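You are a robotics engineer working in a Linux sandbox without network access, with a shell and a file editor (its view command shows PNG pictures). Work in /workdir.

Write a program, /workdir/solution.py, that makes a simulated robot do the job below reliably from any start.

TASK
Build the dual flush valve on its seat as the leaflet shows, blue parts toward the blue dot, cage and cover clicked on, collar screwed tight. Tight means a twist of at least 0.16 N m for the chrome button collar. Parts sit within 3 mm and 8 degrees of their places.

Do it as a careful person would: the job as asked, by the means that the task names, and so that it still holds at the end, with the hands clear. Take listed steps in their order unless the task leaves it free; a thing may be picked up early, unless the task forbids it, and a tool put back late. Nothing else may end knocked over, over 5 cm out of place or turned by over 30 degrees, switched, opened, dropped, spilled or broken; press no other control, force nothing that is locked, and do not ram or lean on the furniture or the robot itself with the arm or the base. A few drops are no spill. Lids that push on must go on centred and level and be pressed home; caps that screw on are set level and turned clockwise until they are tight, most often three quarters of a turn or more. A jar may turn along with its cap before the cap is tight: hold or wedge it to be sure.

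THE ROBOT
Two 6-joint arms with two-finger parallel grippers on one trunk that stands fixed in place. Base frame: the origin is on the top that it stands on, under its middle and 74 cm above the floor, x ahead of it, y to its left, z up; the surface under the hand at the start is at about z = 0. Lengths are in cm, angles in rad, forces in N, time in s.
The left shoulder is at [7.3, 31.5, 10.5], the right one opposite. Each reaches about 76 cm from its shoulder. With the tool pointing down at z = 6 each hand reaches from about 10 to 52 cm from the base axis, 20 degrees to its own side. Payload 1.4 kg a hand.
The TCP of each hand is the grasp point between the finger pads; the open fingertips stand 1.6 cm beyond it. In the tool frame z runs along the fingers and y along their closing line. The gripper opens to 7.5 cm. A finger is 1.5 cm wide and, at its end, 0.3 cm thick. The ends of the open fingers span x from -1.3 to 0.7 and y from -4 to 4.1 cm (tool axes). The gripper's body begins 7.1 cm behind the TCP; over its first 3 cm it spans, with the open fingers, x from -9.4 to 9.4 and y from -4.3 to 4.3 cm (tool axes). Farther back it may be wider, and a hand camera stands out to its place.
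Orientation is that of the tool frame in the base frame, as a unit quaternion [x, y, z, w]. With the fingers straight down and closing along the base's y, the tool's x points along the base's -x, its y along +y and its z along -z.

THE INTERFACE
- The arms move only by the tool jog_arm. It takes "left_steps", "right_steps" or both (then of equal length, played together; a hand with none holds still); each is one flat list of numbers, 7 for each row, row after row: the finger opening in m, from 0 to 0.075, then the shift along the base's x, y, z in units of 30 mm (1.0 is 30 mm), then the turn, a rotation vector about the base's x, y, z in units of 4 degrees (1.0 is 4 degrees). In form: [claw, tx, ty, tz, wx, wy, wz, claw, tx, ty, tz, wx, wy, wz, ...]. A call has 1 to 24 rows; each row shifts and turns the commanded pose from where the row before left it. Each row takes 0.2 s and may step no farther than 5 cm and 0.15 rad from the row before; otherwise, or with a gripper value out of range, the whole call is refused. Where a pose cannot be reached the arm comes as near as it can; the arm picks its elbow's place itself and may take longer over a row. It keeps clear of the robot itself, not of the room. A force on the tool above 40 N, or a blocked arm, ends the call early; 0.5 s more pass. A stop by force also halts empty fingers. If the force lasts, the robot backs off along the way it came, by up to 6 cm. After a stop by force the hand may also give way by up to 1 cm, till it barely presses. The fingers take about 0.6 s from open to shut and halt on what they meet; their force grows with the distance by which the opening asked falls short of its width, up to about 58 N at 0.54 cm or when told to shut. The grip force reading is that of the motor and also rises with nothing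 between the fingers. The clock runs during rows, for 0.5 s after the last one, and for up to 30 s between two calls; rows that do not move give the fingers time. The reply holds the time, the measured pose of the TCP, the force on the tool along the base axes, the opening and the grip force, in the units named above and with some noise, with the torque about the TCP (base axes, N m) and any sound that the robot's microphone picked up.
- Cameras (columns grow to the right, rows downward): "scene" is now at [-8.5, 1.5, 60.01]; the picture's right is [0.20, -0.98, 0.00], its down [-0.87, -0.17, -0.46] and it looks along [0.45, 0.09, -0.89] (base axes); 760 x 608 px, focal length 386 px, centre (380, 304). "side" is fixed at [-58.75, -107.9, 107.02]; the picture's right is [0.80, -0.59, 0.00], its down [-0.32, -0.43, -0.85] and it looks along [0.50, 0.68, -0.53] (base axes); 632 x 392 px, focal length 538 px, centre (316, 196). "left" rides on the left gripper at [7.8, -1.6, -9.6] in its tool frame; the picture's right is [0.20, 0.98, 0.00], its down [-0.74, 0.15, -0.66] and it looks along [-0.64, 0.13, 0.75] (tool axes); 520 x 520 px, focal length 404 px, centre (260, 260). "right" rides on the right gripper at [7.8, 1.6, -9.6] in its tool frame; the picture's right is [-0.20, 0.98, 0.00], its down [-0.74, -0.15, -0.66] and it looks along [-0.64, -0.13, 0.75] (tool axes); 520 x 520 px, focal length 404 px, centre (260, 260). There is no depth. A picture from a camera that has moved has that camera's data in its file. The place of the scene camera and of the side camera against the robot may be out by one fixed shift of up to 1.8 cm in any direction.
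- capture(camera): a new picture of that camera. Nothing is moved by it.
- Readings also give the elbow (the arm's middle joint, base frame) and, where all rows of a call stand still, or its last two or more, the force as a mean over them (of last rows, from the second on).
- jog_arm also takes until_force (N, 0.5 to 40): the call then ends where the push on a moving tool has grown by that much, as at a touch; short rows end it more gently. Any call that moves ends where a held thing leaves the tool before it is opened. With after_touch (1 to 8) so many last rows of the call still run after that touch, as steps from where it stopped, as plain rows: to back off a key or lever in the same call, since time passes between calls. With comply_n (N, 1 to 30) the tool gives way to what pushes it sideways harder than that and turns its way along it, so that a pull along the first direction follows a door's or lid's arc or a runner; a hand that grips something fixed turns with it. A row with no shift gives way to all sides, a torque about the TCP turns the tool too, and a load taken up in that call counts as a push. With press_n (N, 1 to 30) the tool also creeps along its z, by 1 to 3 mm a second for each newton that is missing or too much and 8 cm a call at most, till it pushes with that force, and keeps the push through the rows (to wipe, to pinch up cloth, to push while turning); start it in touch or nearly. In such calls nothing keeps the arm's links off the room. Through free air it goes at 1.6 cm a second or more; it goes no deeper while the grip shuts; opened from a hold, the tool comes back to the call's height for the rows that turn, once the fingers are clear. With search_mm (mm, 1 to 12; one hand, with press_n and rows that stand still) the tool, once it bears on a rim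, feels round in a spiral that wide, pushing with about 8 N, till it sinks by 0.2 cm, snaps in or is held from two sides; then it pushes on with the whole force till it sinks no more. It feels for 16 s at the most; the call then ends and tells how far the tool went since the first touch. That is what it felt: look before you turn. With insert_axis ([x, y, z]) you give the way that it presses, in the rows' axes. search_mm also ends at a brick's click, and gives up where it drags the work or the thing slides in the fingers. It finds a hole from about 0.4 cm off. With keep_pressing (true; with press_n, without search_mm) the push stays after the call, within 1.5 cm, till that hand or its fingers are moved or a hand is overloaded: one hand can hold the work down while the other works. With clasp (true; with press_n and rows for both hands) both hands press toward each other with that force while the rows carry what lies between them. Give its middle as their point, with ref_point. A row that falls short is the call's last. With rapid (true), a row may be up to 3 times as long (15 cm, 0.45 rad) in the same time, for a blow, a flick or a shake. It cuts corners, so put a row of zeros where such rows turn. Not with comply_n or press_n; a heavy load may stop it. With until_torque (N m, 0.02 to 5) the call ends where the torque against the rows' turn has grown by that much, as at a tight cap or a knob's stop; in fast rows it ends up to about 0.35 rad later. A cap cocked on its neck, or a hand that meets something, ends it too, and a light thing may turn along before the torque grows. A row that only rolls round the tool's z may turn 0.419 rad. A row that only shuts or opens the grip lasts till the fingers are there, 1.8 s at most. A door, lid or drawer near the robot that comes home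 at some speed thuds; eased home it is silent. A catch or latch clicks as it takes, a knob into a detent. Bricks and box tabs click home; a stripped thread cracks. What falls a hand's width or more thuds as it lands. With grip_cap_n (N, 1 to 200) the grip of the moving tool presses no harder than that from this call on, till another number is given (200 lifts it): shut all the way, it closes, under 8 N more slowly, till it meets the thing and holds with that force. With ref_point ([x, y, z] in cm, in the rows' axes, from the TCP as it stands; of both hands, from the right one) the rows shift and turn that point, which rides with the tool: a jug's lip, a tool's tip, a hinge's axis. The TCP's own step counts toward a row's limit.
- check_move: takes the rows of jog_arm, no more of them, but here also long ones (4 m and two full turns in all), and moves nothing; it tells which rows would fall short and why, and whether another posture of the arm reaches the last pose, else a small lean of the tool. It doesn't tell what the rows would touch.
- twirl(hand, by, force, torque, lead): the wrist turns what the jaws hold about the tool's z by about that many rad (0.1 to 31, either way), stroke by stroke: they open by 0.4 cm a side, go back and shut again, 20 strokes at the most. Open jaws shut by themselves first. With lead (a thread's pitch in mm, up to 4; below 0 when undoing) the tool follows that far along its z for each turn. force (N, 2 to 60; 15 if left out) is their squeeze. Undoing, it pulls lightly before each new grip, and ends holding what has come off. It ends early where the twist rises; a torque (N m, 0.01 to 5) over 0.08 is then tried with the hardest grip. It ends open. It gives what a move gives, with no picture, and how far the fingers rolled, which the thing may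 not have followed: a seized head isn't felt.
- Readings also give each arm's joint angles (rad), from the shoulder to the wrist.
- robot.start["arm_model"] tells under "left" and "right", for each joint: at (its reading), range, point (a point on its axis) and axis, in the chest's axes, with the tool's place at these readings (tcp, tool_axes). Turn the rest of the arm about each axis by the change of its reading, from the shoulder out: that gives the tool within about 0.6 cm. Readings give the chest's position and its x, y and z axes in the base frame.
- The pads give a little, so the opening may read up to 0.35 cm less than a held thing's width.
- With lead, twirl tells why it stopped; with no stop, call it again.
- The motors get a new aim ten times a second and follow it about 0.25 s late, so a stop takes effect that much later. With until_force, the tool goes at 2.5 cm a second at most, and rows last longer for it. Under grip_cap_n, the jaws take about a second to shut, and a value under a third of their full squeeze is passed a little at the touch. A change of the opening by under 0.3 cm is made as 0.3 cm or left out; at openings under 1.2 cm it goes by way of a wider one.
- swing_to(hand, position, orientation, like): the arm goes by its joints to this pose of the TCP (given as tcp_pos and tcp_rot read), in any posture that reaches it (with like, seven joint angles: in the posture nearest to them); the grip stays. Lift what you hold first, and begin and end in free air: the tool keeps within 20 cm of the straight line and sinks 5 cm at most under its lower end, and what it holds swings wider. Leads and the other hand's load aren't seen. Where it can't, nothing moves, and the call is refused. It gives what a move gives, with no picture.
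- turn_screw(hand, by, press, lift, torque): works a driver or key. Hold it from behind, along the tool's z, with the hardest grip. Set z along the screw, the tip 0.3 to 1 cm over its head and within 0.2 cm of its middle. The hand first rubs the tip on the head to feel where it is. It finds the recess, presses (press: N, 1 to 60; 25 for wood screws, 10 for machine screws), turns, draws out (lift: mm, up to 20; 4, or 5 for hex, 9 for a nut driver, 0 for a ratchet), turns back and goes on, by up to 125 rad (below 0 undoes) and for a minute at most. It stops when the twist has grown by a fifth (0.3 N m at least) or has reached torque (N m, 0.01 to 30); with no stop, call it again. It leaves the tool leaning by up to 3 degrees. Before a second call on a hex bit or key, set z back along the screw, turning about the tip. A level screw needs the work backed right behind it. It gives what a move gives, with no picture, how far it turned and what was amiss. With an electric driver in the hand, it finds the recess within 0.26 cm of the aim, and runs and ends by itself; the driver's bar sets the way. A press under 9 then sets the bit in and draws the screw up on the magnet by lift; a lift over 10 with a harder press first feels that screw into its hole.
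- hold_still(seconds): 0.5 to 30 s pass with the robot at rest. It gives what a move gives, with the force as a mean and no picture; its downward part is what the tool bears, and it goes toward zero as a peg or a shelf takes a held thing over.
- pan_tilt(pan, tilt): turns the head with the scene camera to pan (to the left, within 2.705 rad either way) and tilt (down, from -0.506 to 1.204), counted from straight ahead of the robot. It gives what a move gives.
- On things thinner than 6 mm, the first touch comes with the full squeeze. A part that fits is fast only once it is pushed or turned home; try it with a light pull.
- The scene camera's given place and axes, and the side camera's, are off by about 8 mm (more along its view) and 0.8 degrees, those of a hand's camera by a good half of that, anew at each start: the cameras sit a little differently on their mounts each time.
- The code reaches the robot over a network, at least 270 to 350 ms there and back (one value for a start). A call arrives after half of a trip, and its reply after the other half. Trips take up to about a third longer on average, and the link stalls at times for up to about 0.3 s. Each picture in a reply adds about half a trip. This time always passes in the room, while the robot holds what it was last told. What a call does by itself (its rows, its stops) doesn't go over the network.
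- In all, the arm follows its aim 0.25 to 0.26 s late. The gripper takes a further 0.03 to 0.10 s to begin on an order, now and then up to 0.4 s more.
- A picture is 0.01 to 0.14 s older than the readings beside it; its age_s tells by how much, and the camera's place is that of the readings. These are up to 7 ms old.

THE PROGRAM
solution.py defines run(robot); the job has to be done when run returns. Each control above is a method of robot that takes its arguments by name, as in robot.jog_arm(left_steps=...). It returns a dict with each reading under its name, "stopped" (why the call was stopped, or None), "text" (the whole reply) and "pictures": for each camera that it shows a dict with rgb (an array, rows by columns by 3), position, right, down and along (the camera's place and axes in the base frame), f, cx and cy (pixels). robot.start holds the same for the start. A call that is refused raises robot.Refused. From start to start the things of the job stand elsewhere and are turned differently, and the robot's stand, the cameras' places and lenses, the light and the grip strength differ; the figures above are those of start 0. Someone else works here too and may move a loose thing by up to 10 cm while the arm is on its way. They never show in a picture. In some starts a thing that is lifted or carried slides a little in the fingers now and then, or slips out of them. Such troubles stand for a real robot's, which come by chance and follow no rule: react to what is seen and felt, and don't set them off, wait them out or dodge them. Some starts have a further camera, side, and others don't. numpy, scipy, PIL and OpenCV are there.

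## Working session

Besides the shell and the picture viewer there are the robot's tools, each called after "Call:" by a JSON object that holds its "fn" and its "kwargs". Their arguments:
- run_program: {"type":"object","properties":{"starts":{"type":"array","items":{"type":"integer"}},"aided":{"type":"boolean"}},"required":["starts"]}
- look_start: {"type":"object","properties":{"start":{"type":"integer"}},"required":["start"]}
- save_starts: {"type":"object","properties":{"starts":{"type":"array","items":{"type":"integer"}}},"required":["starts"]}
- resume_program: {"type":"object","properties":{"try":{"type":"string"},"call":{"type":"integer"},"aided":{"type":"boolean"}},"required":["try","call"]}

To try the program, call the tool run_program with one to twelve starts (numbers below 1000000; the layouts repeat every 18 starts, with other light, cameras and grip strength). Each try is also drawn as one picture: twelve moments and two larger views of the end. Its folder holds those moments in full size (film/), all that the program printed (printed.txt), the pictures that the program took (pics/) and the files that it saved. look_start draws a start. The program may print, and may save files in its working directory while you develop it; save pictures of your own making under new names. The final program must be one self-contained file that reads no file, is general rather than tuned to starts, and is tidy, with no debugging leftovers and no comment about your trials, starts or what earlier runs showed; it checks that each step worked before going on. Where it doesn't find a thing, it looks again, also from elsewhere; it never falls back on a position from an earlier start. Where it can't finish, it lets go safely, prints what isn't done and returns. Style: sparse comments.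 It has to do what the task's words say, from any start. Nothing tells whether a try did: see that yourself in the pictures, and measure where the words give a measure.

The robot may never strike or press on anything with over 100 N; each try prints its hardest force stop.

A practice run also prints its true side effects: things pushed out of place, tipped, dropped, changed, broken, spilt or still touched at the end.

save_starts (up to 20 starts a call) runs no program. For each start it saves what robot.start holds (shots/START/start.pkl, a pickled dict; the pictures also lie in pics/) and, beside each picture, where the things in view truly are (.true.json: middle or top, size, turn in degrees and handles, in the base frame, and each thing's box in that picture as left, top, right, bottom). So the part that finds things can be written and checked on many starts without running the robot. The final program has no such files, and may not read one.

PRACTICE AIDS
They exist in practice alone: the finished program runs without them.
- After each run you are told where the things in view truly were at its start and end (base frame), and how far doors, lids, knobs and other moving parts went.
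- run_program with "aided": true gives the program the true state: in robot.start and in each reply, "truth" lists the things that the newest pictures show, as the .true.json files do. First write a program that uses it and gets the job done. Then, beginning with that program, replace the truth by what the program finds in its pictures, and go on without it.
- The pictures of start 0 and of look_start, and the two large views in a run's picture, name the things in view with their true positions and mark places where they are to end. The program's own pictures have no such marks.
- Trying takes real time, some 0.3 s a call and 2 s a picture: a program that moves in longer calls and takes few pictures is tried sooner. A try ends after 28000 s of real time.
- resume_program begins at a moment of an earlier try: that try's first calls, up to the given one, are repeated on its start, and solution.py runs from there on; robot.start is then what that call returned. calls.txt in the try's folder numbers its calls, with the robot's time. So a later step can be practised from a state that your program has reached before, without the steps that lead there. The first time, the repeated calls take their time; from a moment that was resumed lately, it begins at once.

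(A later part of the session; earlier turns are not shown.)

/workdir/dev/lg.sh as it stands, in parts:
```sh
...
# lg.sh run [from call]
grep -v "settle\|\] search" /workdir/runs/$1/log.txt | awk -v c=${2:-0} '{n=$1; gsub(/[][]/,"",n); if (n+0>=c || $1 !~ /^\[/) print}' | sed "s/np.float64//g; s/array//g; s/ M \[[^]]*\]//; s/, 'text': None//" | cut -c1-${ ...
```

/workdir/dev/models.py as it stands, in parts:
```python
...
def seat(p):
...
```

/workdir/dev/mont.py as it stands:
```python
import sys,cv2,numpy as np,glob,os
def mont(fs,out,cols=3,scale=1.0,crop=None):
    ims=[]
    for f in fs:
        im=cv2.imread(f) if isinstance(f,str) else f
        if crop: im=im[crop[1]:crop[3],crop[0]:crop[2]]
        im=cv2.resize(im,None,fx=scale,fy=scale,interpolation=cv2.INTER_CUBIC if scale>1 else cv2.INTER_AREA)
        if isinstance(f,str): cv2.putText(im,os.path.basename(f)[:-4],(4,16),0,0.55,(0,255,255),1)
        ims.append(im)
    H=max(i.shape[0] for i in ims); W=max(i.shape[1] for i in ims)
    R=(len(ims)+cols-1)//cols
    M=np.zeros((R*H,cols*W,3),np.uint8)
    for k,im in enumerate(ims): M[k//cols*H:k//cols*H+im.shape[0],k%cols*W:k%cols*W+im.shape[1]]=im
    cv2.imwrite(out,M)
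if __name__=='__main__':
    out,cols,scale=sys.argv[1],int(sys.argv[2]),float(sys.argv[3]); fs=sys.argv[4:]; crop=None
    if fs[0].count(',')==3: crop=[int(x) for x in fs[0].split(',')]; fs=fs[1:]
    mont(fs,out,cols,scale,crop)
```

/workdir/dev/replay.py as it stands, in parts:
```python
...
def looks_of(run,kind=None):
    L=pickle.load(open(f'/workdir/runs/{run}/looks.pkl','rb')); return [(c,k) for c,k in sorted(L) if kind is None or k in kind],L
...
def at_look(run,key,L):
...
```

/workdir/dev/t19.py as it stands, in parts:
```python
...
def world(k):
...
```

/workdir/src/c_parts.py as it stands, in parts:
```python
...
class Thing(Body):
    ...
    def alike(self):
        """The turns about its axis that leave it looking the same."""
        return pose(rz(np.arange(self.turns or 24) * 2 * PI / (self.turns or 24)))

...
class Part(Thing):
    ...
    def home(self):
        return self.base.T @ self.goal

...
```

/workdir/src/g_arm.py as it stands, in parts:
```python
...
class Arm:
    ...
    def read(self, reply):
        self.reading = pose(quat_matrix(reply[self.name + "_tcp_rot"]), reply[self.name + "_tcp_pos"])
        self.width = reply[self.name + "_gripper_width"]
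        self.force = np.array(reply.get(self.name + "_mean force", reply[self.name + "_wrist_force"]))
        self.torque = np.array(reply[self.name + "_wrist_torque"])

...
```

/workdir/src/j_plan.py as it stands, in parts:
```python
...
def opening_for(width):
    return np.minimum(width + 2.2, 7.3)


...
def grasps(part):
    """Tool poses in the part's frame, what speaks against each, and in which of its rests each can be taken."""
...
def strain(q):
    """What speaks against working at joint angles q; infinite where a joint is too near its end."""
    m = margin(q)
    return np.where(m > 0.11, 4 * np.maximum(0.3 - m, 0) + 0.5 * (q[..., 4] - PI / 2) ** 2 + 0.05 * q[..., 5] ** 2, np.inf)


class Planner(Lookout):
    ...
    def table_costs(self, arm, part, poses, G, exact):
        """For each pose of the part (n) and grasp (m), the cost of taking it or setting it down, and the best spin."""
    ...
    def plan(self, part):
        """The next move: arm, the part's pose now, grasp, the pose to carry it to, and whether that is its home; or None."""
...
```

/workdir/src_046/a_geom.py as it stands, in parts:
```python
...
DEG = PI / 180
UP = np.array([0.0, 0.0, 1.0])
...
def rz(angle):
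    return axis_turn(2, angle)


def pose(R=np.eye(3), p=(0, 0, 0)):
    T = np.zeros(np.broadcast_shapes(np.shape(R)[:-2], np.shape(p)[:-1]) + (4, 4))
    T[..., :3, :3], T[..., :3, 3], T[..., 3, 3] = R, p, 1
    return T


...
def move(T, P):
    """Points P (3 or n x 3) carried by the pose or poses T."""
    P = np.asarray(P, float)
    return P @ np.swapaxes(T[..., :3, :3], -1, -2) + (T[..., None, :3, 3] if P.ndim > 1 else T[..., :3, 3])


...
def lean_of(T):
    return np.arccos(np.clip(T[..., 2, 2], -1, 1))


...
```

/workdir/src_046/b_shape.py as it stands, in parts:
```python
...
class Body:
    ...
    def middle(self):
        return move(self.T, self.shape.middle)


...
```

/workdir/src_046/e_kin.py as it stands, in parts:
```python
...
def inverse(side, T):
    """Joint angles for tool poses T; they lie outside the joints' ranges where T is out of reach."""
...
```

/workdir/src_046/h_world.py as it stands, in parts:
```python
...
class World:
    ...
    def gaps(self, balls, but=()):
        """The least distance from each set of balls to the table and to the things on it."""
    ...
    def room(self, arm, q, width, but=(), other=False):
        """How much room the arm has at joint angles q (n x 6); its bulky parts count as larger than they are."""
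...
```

```bash
cd /workdir; for d in runs/047*; do echo "== $d"; grep -A0 "DROP\|stray\|TRUTH\|TROUBLE\|inspect.*score 0.[012]" $d/log.txt | grep -v "for practice" | cut -c1-175 | sed 's/np.float64//g' | head -42; done
```

```text
== runs/047_start1
[104] DROP lift tube r 1.0 down 0.0
[116] stray lift tube [('0.54', [33.4, -6.8, 7.3], 1), ('0.53', [33.4, -6.8, 7.3], 1), ('0.46', [33.4, -6.8, 7.3], 0)]
[116]    TRUTH ([33.1, -7.3, 7.3], 0, -102.0) seat [33.61 -7.74]
--
[122]    TRUTH ([33.1, -7.3, 7.3], 0, -102.0) seat [33.61 -7.74]
--
[210] DROP cage r 0.0 down 0.1
[223] stray cage [('0.46', [33.6, -7.7, 7.8], 0), ('0.46', [33.6, -7.7, 7.8], 0), ('0.46', [33.6, -7.7, 7.8], 0)]
[223]    TRUTH ([33.3, -8.2, 7.7], 0, -90.0) seat [33.61 -7.74]
--
[281] DROP green float r 5.8 down 0.0
[293] stray green float [('0.09', [34.1, -12.4, 6.9], 1), ('0.09', [34.1, -12.3, 6.9], 15), ('0.08', [32.4, -12.8, 11.3], 6)]
[293]    TRUTH ([47.2, -42.8, 1.3], 0, 56.0) seat [33.61 -7.74]
--
[303]    TRUTH ([47.2, -42.8, 1.3], 0, 56.0) seat [33.61 -7.74]
--
[411] DROP green push rod r 2.7 down 0.0
[423] stray green push rod [('0.28', [43.9, -21.3, 7.8], 105), ('0.28', [43.5, -21.1, 7.8], 76), ('0.27', [43.9, -20.7, 7.8], 76)]
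[423]    TRUTH ([53.0, -23.9, 0.3], 90, 9.0) seat [33.61 -7.74]
--
[442] TROUBLE the green push rod was not found
[452] stray green push rod [('0.27', [38.6, -19.2, 9.6], 97), ('0.25', [38.9, -18.6, 10.4], 47), ('0.25', [38.3, -18.9, 10.8], 38)]
[452]    TRUTH ([53.0, -23.9, 0.3], 90, 9.0) seat [33.61 -7.74]
--
[535] TROUBLE the green push rod was not found
[545] stray green push rod [('0.23', [46.9, -10.5, 8.1], 150), ('0.22', [46.9, -10.4, 8.1], 31), ('0.21', [46.9, -10.6, 8.2], 27)]
[545]    TRUTH ([53.0, -23.9, 0.3], 90, 9.0) seat [33.61 -7.74]
--
[628] TROUBLE the green push rod was not found
[638] stray green push rod [('0.44', [46.1, -14.2, 6.8], 119), ('0.44', [46.0, -14.2, 6.8], 61), ('0.43', [46.0, -14.2, 6.8], 61)]
[638]    TRUTH ([53.0, -23.9, 0.3], 90, 9.0) seat [33.61 -7.74]
--
[642]    TRUTH ([53.0, -23.9, 0.3], 90, 9.0) seat [33.61 -7.74]
[642] TROUBLE no grasp brings the green push rod to its place
--
[659]    TRUTH ([53.0, -23.9, 0.3], 90, 9.0) seat [33.61 -7.74]
[659] TROUBLE no grasp brings the green push rod to its place
--
[676] TROUBLE the green push rod was not found
[686] stray green push rod [('0.41', [44.6, -19.9, 6.7], 70), ('0.41', [44.7, -19.9, 6.7], 70), ('0.40', [44.6, -19.9, 6.7], 70)]
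[686]    TRUTH ([53.0, -23.9, 0.3], 90, 9.0) seat [33.61 -7.74]
--
== runs/047_start2
[61] DROP washer r 1.9 down 0.0
[73] stray washer [('0.73', [32.3, -1.4, 3.3], 180), ('0.73', [32.3, -1.4, 3.3], 180), ('0.73', [32.3, -1.4, 3.3], 180)]
[73]    TRUTH ([31.9, -2.1, 3.3], 0, -39.0) seat [33.7  -2.46]
--
[77]    TRUTH ([31.9, -2.1, 3.3], 0, -39.0) seat [33.7  -2.46]
[77] TROUBLE no grasp brings the washer to its place
--
[95] TROUBLE the washer was not found
[106] stray washer [('0.67', [32.2, -1.4, 3.3], 180), ('0.67', [32.3, -1.4, 3.3], 180), ('0.67', [32.2, -1.4, 3.3], 180)]
[106]    TRUTH ([31.9, -2.1, 3.3], 0, -39.0) seat [33.7  -2.46]
--
[110]    TRUTH ([31.9, -2.1, 3.3], 0, -39.0) seat [33.7  -2.46]
[110] TROUBLE no grasp brings the washer to its place
--
[185] TROUBLE the washer was not found
[195] stray washer [('0.72', [32.2, -1.4, 3.3], 180), ('0.72', [32.2, -1.4, 3.3], 180), ('0.72', [32.2, -1.4, 3.3], 180)]
[195]    TRUTH ([31.9, -2.1, 3.3], 0, -39.0) seat [33.7  -2.46]
--
[199]    TRUTH ([31.9, -2.1, 3.3], 0, -39.0) seat [33.7  -2.46]
[199] TROUBLE no grasp brings the washer to its place
--
[274] TROUBLE the washer was not found
[284] stray washer [('0.60', [32.3, -1.4, 3.3], 0), ('0.60', [32.3, -1.4, 3.3], 180), ('0.60', [32.3, -1.4, 3.3], 180)]
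[284]    TRUTH ([31.9, -2.1, 3.3], 0, -39.0) seat [33.7  -2.46]
--
[288]    TRUTH ([31.9, -2.1, 3.3], 0, -39.0) seat [33.7  -2.46]
--
[329] DROP lift tube r 3.7 down 0.0
[341] stray lift tube [('0.50', [46.6, -2.7, 1.6], 98), ('0.49', [46.6, -2.7, 1.6], 97), ('0.49', [46.6, -2.7, 1.6], 97)]
[341]    TRUTH ([46.2, -3.7, 1.6], 98, 109.0) seat [33.7  -2.46]
--
[345]    TRUTH ([46.2, -3.7, 1.6], 98, 109.0) seat [33.7  -2.46]
--
[365]    TRUTH ([19.8, -2.7, 1.6], 98, -164.0) seat [33.7  -2.46]
--
[370] TROUBLE the left arm stopped short (the lift tube slipped out)
--
[379]    TRUTH ([19.1, -1.9, 1.6], 98, -161.0) seat [33.7  -2.46]
--
[396]    TRUTH ([29.3, 42.4, 3.9], 0, 144.0) seat [33.7  -2.46]
--
[511] DROP blue float r 1.3 down 0.0
== runs/047_start4
[53] DROP washer r 0.5 down 0.0
[65] stray washer [('0.72', [28.5, 6.6, 3.3], 8), ('0.72', [28.5, 6.6, 3.3], 172), ('0.72', [28.5, 6.6, 3.3], 172)]
[65]    TRUTH ([29.0, 6.3, 3.2], 8, 65.0) seat [27.77  7.05]
--
[69]    TRUTH ([29.0, 6.3, 3.2], 8, 65.0) seat [27.77  7.05]
--
[106] DROP lift tube r 1.1 down 0.0
[119] stray lift tube [('0.46', [27.9, 7.0, 7.1], 20), ('0.46', [27.9, 7.0, 7.1], 20), ('0.40', [27.6, 7.0, 7.3], 14)]
[119]    TRUTH ([28.5, 6.7, 7.1], 20, -120.0) seat [27.77  7.05]
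--
[126]    TRUTH ([28.5, 6.7, 7.1], 20, -120.0) seat [27.77  7.05]
--
[225] DROP blue float r 1.5 down 0.0
[238] stray blue float [('0.31', [13.8, 9.4, 1.7], 89), ('0.30', [13.8, 9.4, 1.7], 91), ('0.30', [13.8, 9.4, 1.7], 91)]
[238]    TRUTH ([14.3, 9.1, 1.7], 90, -110.0) seat [27.77  7.05]
--
[249]    TRUTH ([14.3, 9.1, 1.7], 90, -110.0) seat [27.77  7.05]
--
[267]    TRUTH ([36.5, -38.5, 1.7], 90, 150.0) seat [27.77  7.05]
--
[288]    TRUTH ([24.7, 26.5, 2.1], 0, -38.0) seat [27.77  7.05]
--
[290]    TRUTH ([24.7, 26.5, 2.1], 0, -38.0) seat [27.77  7.05]
--
[357] DROP cover r 1.2 down 0.0
[369] stray cover [('0.46', [41.5, 6.6, 1.9], 154), ('0.45', [41.8, 6.9, 1.8], 158), ('0.42', [41.4, 6.6, 1.9], 172)]
[369]    TRUTH ([43.4, 8.0, 1.2], 0, -94.0) seat [27.77  7.05]
--
[377]    TRUTH ([43.4, 8.0, 1.2], 0, -94.0) seat [27.77  7.05]
--
[382]    TRUTH ([43.4, 8.0, 1.2], 0, -94.0) seat [27.77  7.05]
--
[640] DROP blue button r 0.0 down 1.1
[652] stray blue button [('0.49', [27.6, 7.5, 16.0], 7), ('0.49', [27.6, 7.5, 16.0], 8), ('0.49', [27.6, 7.5, 16.0], 8)]
[652]    TRUTH ([28.3, 7.6, 15.8], 8, 91.0) seat [27.77  7.05]
--
[654]    TRUTH ([28.3, 7.6, 15.8], 8, 91.0) seat [27.77  7.05]
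--
[660] TROUBLE the jaws did not close on the blue button
--
[666]    TRUTH ([28.5, 7.9, 15.8], 2, 76.0) seat [27.77  7.05]
--
== runs/047_start6
[89] DROP lift tube r 2.9 down 0.0
[101] stray lift tube [('0.53', [25.7, 25.2, 2.2], 108), ('0.52', [25.7, 25.2, 2.2], 108), ('0.52', [25.7, 25.2, 2.2], 108)]
[101]    TRUTH ([26.3, 25.2, 2.2], 108, 91.0) seat [32.68 21.84]
--
[108]    TRUTH ([26.3, 25.2, 2.2], 108, 91.0) seat [32.68 21.84]
[108] TROUBLE no grasp brings the lift tube to its place
--
[116]    TRUTH ([26.3, 25.2, 2.2], 108, 91.0) seat [32.68 21.84]
[116] TROUBLE no grasp brings the lift tube to its place
--
[131] TROUBLE no grasp brings the lift tube to its place
--
[149] TROUBLE no grasp brings the lift tube to its place
--
[172]    TRUTH ([26.3, 25.2, 2.2], 108, 91.0) seat [32.68 21.84]
[172] TROUBLE no grasp brings the lift tube to its place
--
[191] TROUBLE no grasp brings the lift tube to its place
--
[214]    TRUTH ([26.3, 25.2, 2.2], 108, 91.0) seat [32.68 21.84]
[214] TROUBLE no grasp brings the lift tube to its place
```

```bash
cd /workdir && python3 - <<'EOF'
import pickle,glob,re,numpy as np
for f in sorted(glob.glob('runs/*/log.txt')):
    L=open(f).read().splitlines()
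    for i,l in enumerate(L):
        if 'TROUBLE' in l and 'slipped out' in l:
            c=int(l[1:l.index(']')]); g=[int(x[1:x.index(']')]) for x in L[:i] if 'gripped' in x]
            J={n:r for n,k,r in pickle.load(open(f[:-7]+'jogs.pkl','rb'))}
            a='left' if 'left' in l else 'right'
            print(f[5:-8],l[l.index('('):],'grip no',len(g),'dt %.1f'%(J[c]['clock']-J[g[-1]]['clock']),'clock',J[c]['clock'],'from',J[g[-1]][a+'_tcp_pos'],'at',J[c][a+'_tcp_pos'])
EOF
grep "SLIP" runs/04[2-7]*/log.txt | awk '$0 ~ /->/' | cut -c6-110 | awk '{print}' | head -30; grep "stray\|TRUTH\|DROP" runs/047_start2/log.txt | tail -22 | head -12 | cut -c1-150
```

```text
042_start25 (the green button slipped out) grip no 12 dt 6.2 clock 1250.2 from [16.93, -16.86, 3.39] at [16.82, -10.78, 9.78]
044_start47 (the cage slipped out) grip no 4 dt 9.8 clock 508.6 from [27.36, 4.09, 2.95] at [29.04, 1.87, 18.31]
046_start38 (the washer slipped out) grip no 1 dt 22.5 clock 177.3 from [21.89, -12.54, 2.05] at [33.48, -3.95, 5.8]
046_start43 (the blue float slipped out) grip no 5 dt 13.1 clock 414.4 from [25.54, 25.44, 3.7] at [29.77, 24.23, 13.15]
047_start2 (the lift tube slipped out) grip no 5 dt 2.5 clock 964.8 from [18.23, -0.63, 3.32] at [18.28, -0.4, 6.37]
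043_start27/log.txt:[570] SLIP blue button 0.24 -> 0.24 [1.6 0.1 0.3mm 0.1 1.9 0.1deg]
043_start27/log.txt:[577] SLIP blue button 0.27 -> 0.27 [-0.1 0.1 0.2mm -0.3 0.1 -0.1deg]
043_start27/log.txt:[582] SLIP blue button 0.25 -> 0.25 [0.2 -0.1 -0.3mm 0.1 -0.1 -0.0deg]
043_start28/log.txt:[150] SLIP cage 0.19 -> 0.19 [0.5 4.0 2.7mm -0.5 0.1 -3.3deg]
043_start28/log.txt:[307] SLIP blue push rod 0.34 -> 0.36 [6.6 -0.5 15.8mm 0.1 -0.1 -0.1deg]
043_start28/log.txt:[326] SLIP blue push rod 0.39 -> 0.41 [-0.9 0.3 1.4mm -0.7 -1.7 0.3deg]
043_start28/log.txt:[355] SLIP green push rod 0.58 -> 0.60 [0.7 -0.1 -2.1mm 0.5 -2.9 -0.1deg]
043_start29/log.txt:[379] SLIP green push rod 0.44 -> 0.46 [1.4 0.4 0.6mm -0.7 -0.2 -0.2deg]
043_start29/log.txt:[548] SLIP blue button 0.40 -> 0.41 [-1.1 0.1 0.6mm -0.1 2.2 1.2deg]
043_start30/log.txt:[471] SLIP blue button 0.31 -> 0.32 [-4.1 -0.1 7.5mm 0.7 -0.3 0.1deg]
043_start31/log.txt:[187] SLIP blue float 0.22 -> 0.22 [0.9 -0.6 0.0mm 1.1 2.7 -0.4deg]
043_start31/log.txt:[490] SLIP green button 0.15 -> 0.16 [-0.0 -0.1 0.5mm -0.0 0.5 -0.1deg]
043_start31/log.txt:[494] SLIP green button 0.17 -> 0.17 [0.2 0.1 0.3mm 0.3 0.5 0.3deg]
043_start32/log.txt:[94] SLIP lift tube 0.47 -> 0.52 [6.9 -0.5 -1.6mm 0.4 5.9 -0.1deg]
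043_start32/log.txt:[482] SLIP blue button 0.45 -> 0.47 [0.1 0.1 0.1mm 0.4 -0.6 -1.4deg]
044_start33/log.txt:[92] SLIP lift tube 0.46 -> 0.48 [-0.7 0.4 3.8mm -1.8 2.9 0.3deg]
044_start33/log.txt:[120] SLIP cage 0.29 -> 0.29 [-0.7 -1.6 0.5mm -0.8 -0.6 2.4deg]
044_start33/log.txt:[471] SLIP blue button 0.30 -> 0.31 [0.1 -0.2 2.5mm 0.3 1.3 -0.2deg]
044_start34/log.txt:[330] SLIP green push rod 0.42 -> 0.49 [0.4 -0.3 2.9mm -0.2 2.9 0.1deg]
044_start34/log.txt:[468] SLIP blue button 0.10 -> 0.15 [7.1 -1.0 -5.7mm 1.9 17.9 -0.4deg]
044_start34/log.txt:[471] SLIP blue button 0.23 -> 0.33 [3.6 -0.2 -1.2mm 1.4 18.4 -0.8deg]
044_start34/log.txt:[526] SLIP green button 0.27 -> 0.27 [-0.1 -0.1 0.7mm 0.4 -0.3 -0.1deg]
044_start36/log.txt:[262] SLIP blue push rod 0.28 -> 0.28 [2.3 0.1 -2.5mm -0.5 -1.5 0.2deg]
044_start36/log.txt:[266] SLIP blue push rod 0.30 -> 0.30 [-0.1 0.1 0.6mm -0.4 -1.8 0.1deg]
044_start36/log.txt:[477] SLIP green button 0.28 -> 0.29 [0.2 -0.1 0.8mm 0.1 0.9 -1.2deg]
044_start37/log.txt:[147] SLIP cage 0.26 -> 0.26 [3.4 -1.5 -1.6mm -0.9 -0.1 1.5deg]
044_start37/log.txt:[220] SLIP cage 0.30 -> 0.30 [0.3 0.0 -0.1mm -0.0 0.3 -0.0deg]
044_start37/log.txt:[240] SLIP cage 0.29 -> 0.30 [0.4 0.0 -0.1mm -0.0 0.3 0.0deg]
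044_start37/log.txt:[244] SLIP cage 0.28 -> 0.29 [2.8 0.1 -0.9mm -0.0 2.7 0.1deg]
044_start37/log.txt:[248] SLIP cage 0.29 -> 0.29 [0.1 0.0 -0.1mm -0.0 0.1 0.0deg]
[396]    TRUTH ([29.3, 42.4, 3.9], 0, 144.0) seat [33.7  -2.46]
[511] DROP blue float r 1.3 down 0.0
[524] stray blue float [('0.01', [44.1, -11.6, 6.6], 116), ('0.01', [44.0, -11.7, 6.4], 123), ('0.01', [33.8, 2.5, 9.9], 6)]
[524]    TRUTH ([8.8, 5.6, 2.1], 0, -143.0) seat [33.7  -2.46]
[534]    TRUTH ([8.8, 5.6, 2.1], 0, -143.0) seat [33.7  -2.46]
[575] DROP green float r 1.4 down 0.0
[587] stray green float [('0.75', [30.2, -7.6, 2.8], 90), ('0.75', [30.1, -7.6, 2.8], 90), ('0.75', [30.2, -7.6, 2.7], 90)]
[587]    TRUTH ([29.8, -8.1, 2.6], 90, 85.0) seat [33.7  -2.46]
[594]    TRUTH ([29.8, -8.1, 2.6], 90, 85.0) seat [33.7  -2.46]
[610]    TRUTH ([19.9, -3.0, 1.4], 90, 0.0) seat [33.7  -2.46]
[693] DROP blue push rod r 2.9 down 0.0
[705] stray blue push rod [('0.34', [27.0, -2.9, 0.3], 90), ('0.34', [27.0, -2.9, 0.3], 90), ('0.34', [27.0, -2.9, 0.3], 90)]
```

```bash
cd /workdir && cat dev/cat.py; ls runs/047_start6/*.jpg | tail -8; ls runs/047_start2/*.jpg | tail -12 | head -5; ls runs/047_start1/*.jpg | tail -5
```

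```text
import sys,glob,cv2,numpy as np
run=sys.argv[1]; ims=[]
for c in sys.argv[2:]:
    for f in sorted(glob.glob(f'/workdir/runs/{run}/o{int(c):04d}_*.jpg')): ims.append(cv2.imread(f))
tiles=[]
for im in ims: tiles+=[im[:,k:k+780] for k in range(0,im.shape[1],780)]
while len(tiles)%2: tiles.append(np.zeros_like(tiles[0]))
cv2.imwrite('/workdir/v/a.jpg',np.vstack([np.hstack(tiles[k:k+2]) for k in range(0,len(tiles),2)]),[cv2.IMWRITE_JPEG_QUALITY,85])
runs/047_start6/o0075_inspect_lift_tube.jpg
runs/047_start6/o0085_held_lift_tube.jpg
runs/047_start6/o0101_stray_lift_tube.jpg
runs/047_start6/o0103_placed_washer.jpg
runs/047_start6/o0108_inspect_lift_tube.jpg
runs/047_start6/o0116_inspect_lift_tube.jpg
runs/047_start6/o0172_inspect_lift_tube.jpg
runs/047_start6/o0214_inspect_lift_tube.jpg
runs/047_start2/o0664_held_cover.jpg
runs/047_start2/o0676_placed_cover.jpg
runs/047_start2/o0678_inspect_blue_push_rod.jpg
runs/047_start2/o0690_held_blue_push_rod.jpg
runs/047_start2/o0705_stray_blue_push_rod.jpg
runs/047_start1/o0659_inspect_green_push_rod.jpg
runs/047_start1/o0686_stray_green_push_rod.jpg
runs/047_start1/o0688_placed_blue_push_rod.jpg
runs/047_start1/o0690_inspect_green_push_rod.jpg
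runs/047_start1/o0692_inspect_green_push_rod.jpg
```

```bash
cd /workdir && python3 - <<'EOF'
import cv2,numpy as np
f=['runs/047_start6/o0101_stray_lift_tube.jpg','runs/047_start2/o0705_stray_blue_push_rod.jpg']
ims=[cv2.imread(x) for x in f]
b=cv2.imread('runs/047_start1/o0659_inspect_green_push_rod.jpg'); c=cv2.imread('runs/047_start6/o0116_inspect_lift_tube.jpg')
im=np.vstack(ims+[np.hstack([b,c])]); cv2.imwrite('v/a.jpg',cv2.resize(im,None,fx=0.7,fy=0.7,interpolation=cv2.INTER_AREA))
EOF
```

```text
(no output)
```

View /workdir/v/a.jpg

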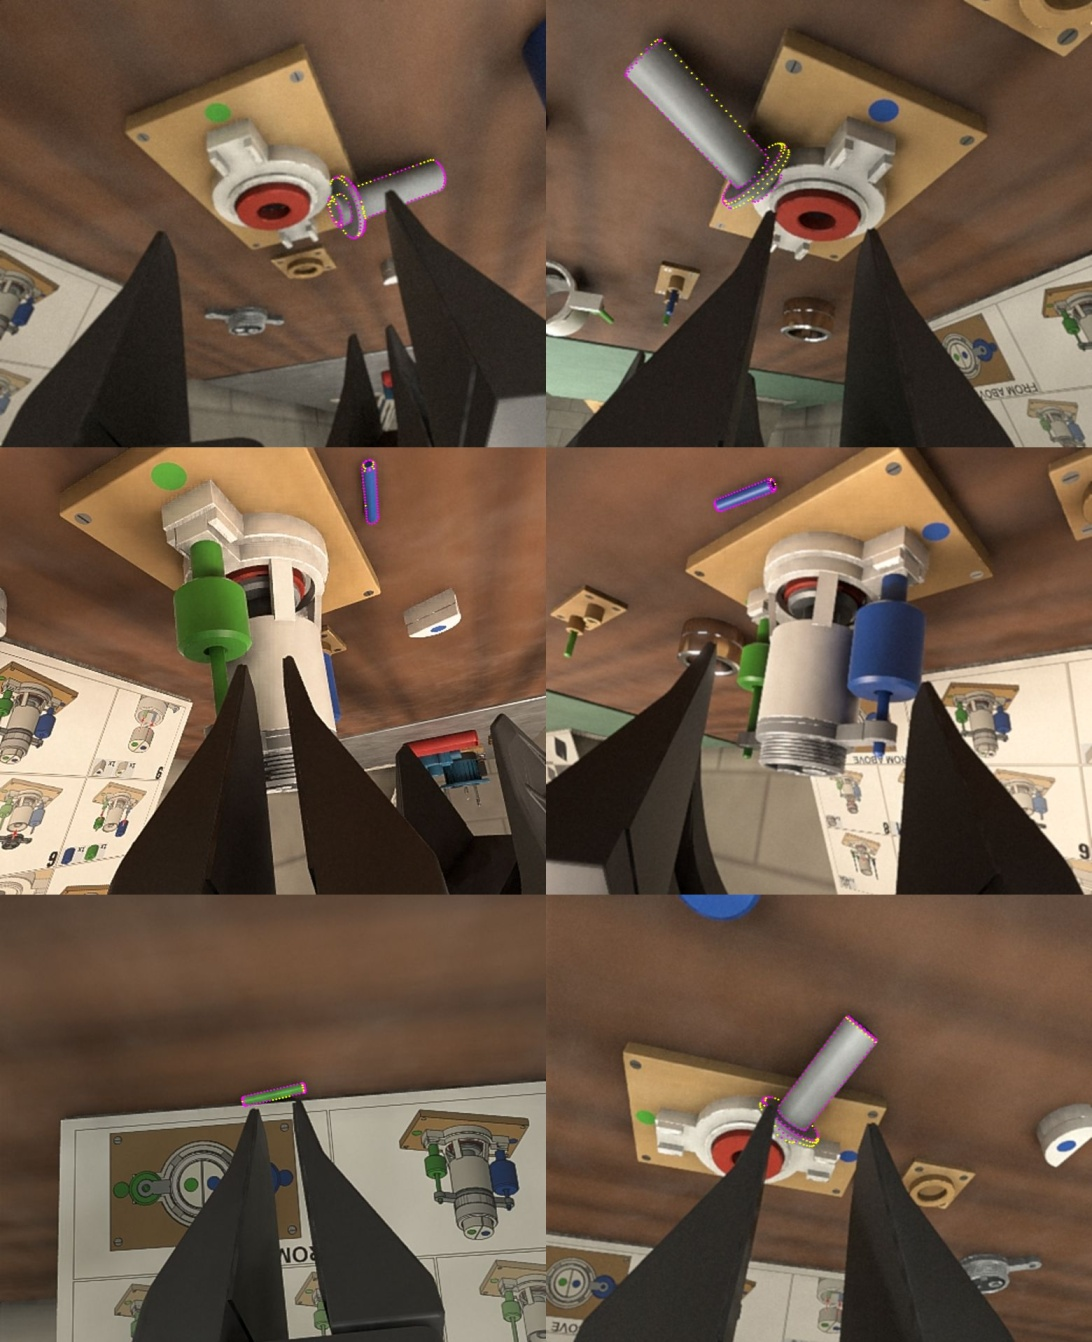

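```bash
cd /workdir/dev && cat > t35.py <<'EOF'
exec(open('replay.py').read())
def note(*a,**k): pass
for run,c0 in (('047_start6',103),('047_start2',705),('047_start2',73),('047_start1',659)):
    keys,L=looks_of(run,['plan'])
    key=[k for k in keys if k[0]>=c0][0]
    job,(part,)=at_look(run,key,L)
    G,own,usable=grasps(part)
    print(run,key,part.name,part.middle(),round(lean_of(part.T)/DEG),len(G))
    for arm in job.arms:
        c,sp=job.table_costs(arm,part,part.T[None],G,True); c2,_=job.table_costs(arm,part,part.T[None],G,False)
        print('  ',arm.name,'exact',np.isfinite(c).sum(),'rough',np.isfinite(c2).sum(), [(round(np.arctan2(-g[2,0],-g[2,2])/DEG),g[2,3].round(1)) for g in G[np.isfinite(c[0])]][:8])
        T=(part.T@part.alike()[:,None]@G).reshape(-1,4,4); k=(np.abs(T[:,2,1])<0.45)&(T[:,2,2]<-0.43); T=T[k]
        q=inverse(arm.side,T); ok=np.isfinite(strain(q)); print('     level',k.sum(),'reach',ok.sum(), 'room',np.sort(job.room(arm,q[ok],float(opening_for(part.across)),[part]))[::-1][:5] if ok.any() else '')
EOF
python3 t35.py 2>&1 | sed 's/np.float64//g'; sed -n '/^def palm_balls/,$p' ../src/e_kin.py
```

```text
047_start6 (103, 'plan') lift tube [25.66 25.23  2.23] 108 129
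   left exact 3 rough 17 [(-115, (5.8)), (-105, (6.1)), (-95, (3.8))]
     level 260 reach 76 room [0.83 0.69 0.44 0.31 0.31]
   right exact 7 rough 0 [(105, (3.6)), (115, (3.3)), (115, (3.7)), (125, (3.1)), (125, (3.6)), (135, (2.9)), (135, (3.5))]
     level 260 reach 49 room [0.74 0.62 0.51 0.46 0.22]
047_start2 (718, 'plan') blue push rod [27.11 -2.81 -0.03] 90 68
   left exact 0 rough 0 []
     level 72 reach 0 room 
   right exact 0 rough 10 []
     level 72 reach 30 room [-0.97 -1.18 -1.33 -1.54 -2.29]
047_start2 (73, 'plan') washer [32.25 -1.4   3.32] 180 16
   left exact 0 rough 0 []
     level 0 reach 0 room 
   right exact 0 rough 0 []
     level 0 reach 0 room 
047_start1 (659, 'plan') green push rod [ 54.05 -23.42   0.25] 90 68
   left exact 0 rough 0 []
     level 72 reach 0 room 
   right exact 0 rough 0 []
     level 72 reach 6 room [-3.95 -4.53 -4.58 -4.62 -4.73]
def palm_balls(side, width):
    """Balls that fill the gripper's body and camera, in tool axes."""
    rails = [beads((x, -3.2, -8.3), (x, 3.2, -8.3), 1.6, 4) for x in (-8.3, -5.7, -3.1, -0.5)]
    sleds = [beads((-9.2, s * (width / 2 + 1.3), -6.3), (-0.4, s * (width / 2 + 1.3), -6.3), 1.4, 5) for s in (-1, 1)]
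    stalk = [beads((0.5, 0.5 * side, -11), (5, 1.2 * side, -10.5), 1.0, 3), [(8.4, 1.7 * side, -10.3, 2.2)]]
    return np.vstack(rails + sleds + stalk + [[(-8.8, 0, -11.5, 2.6)]])


def finger_balls(width):
    """Balls that fill both fingers, in tool axes."""
    rows = []
    for z, far, back in ((1.57, -0.45, 0.3), (1.05, -1.05, 0.41), (0.4, -1.55, 0.52), (-0.3, -2.25, 0.64), (-1.1, -3.0, 0.8),
                         (-2.1, -3.9, 1.2), (-3.3, -4.95, 1.7), (-4.6, -7.6, 2.25)):
        r = back / 2
        n = int((0.72 - far - back) / (0.35 + r)) + 2
        rows += [beads((0.72 - r, s * (width / 2 + r), z), (far + r, s * (width / 2 + r), z), r, n) for s in (-1, 1)]
    return np.vstack(rows)
```

```bash
cd /workdir/dev && cat > t36.py <<'EOF'
"""plans for fallen parts at random places: t36.py layout n [names]"""
exec(open('t19.py').read().split("if __name__")[0])
import lib
def show(tag,**k):
    if tag=='plan':
        G=k['G']; print(f"{k['arm'].name[0]}{np.arctan2(-G[2,0],-G[2,2])/DEG:.0f}",end=' ')
lib.note=show
k,n=int(sys.argv[1]),int(sys.argv[2]); w=world(k); rng=np.random.default_rng(k)
for p in w.parts:
    if len(sys.argv)<4 or any(s in p.name for s in sys.argv[3:]):
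      for i,rest in enumerate(p.rests):
        if i==0 and p.name!='blue push rod': continue
        print(p.name,i,'usable',grasps(p)[2][i].sum(),end=': ')
        for _ in range(n):
            while True:
                T=pose(rz(rng.uniform(0,7)),(rng.uniform(14,48),w.seat.T[1,3]+rng.uniform(-30,30),0))@rest
                if w.gaps(np.c_[move(T,p.shape.points)+0.3*UP,np.zeros(len(p.shape.points))][None],[p])[0]>0.25: break
            p.T=T; print('(%.0f,%.0f)'%tuple(T[:2,3]),end='')
            for j in range(5):
                r=w.plan(p)
                if r is None: print('NONE',end=' '); break
                if r[4]: break
                p.T=r[3]
            print('|',end=' ',flush=True)
        print()
    p.T=p.home(); p.fitted=True; p.doubt=0
EOF
(timeout 550 python3 t36.py 3 4 tube cage "blue float" cover > /tmp/a.txt 2>&1 & timeout 550 python3 t36.py 3 4 "blue push" collar "blue button" > /tmp/b.txt 2>&1; wait); cat /tmp/a.txt /tmp/b.txt
```

```text
lift tube 1 usable 57: (33,2)NONE | (28,-38)NONE | (18,6)NONE | (15,-2)NONE | 
cage 1 usable 138: (47,1)r-55 r20 | (40,-35)r105 r55 r20 | (42,-24)r-55 r20 | (37,-22)r-55 r20 | 
cage 2 usable 138: (21,24)r-45 r20 | (44,-32)r55 r20 | (14,-31)l-55 l20 | (38,-31)r105 r55 r20 | 
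blue float 1 usable 72: (29,11)l85 l55 r20 | (37,-24)NONE | (39,-37)r-45 r20 | (22,-10)| 
cover 1 usable 0: (27,16)NONE | (17,-6)NONE | (43,6)NONE | (42,-23)NONE | 
blue push rod 0 usable 68: (22,10)r20 | (17,-13)r20 | (19,6)r20 | (24,0)r20 | 
blue push rod 1 usable 0: (26,-38)NONE | (23,-18)NONE | (16,5)NONE | (16,-1)NONE | 
collar 1 usable 40: (21,1)NONE | (41,1)NONE | (44,-13)NONE | (45,-31)r-35 r20 | 
collar 2 usable 9: (38,-21)NONE | (23,-5)NONE | (35,-27)NONE | (45,-26)NONE | 
blue button 1 usable 0: (19,20)NONE | (35,21)NONE | (40,-35)NONE | (18,-27)NONE | 
blue button 2 usable 36: (43,-32)r-85 | (31,11)l-85 | (37,-26)r95 | (39,-35)| 
blue button 3 usable 0: (20,-10)NONE | (20,5)NONE | (26,16)NONE | (16,-6)NONE | 
```

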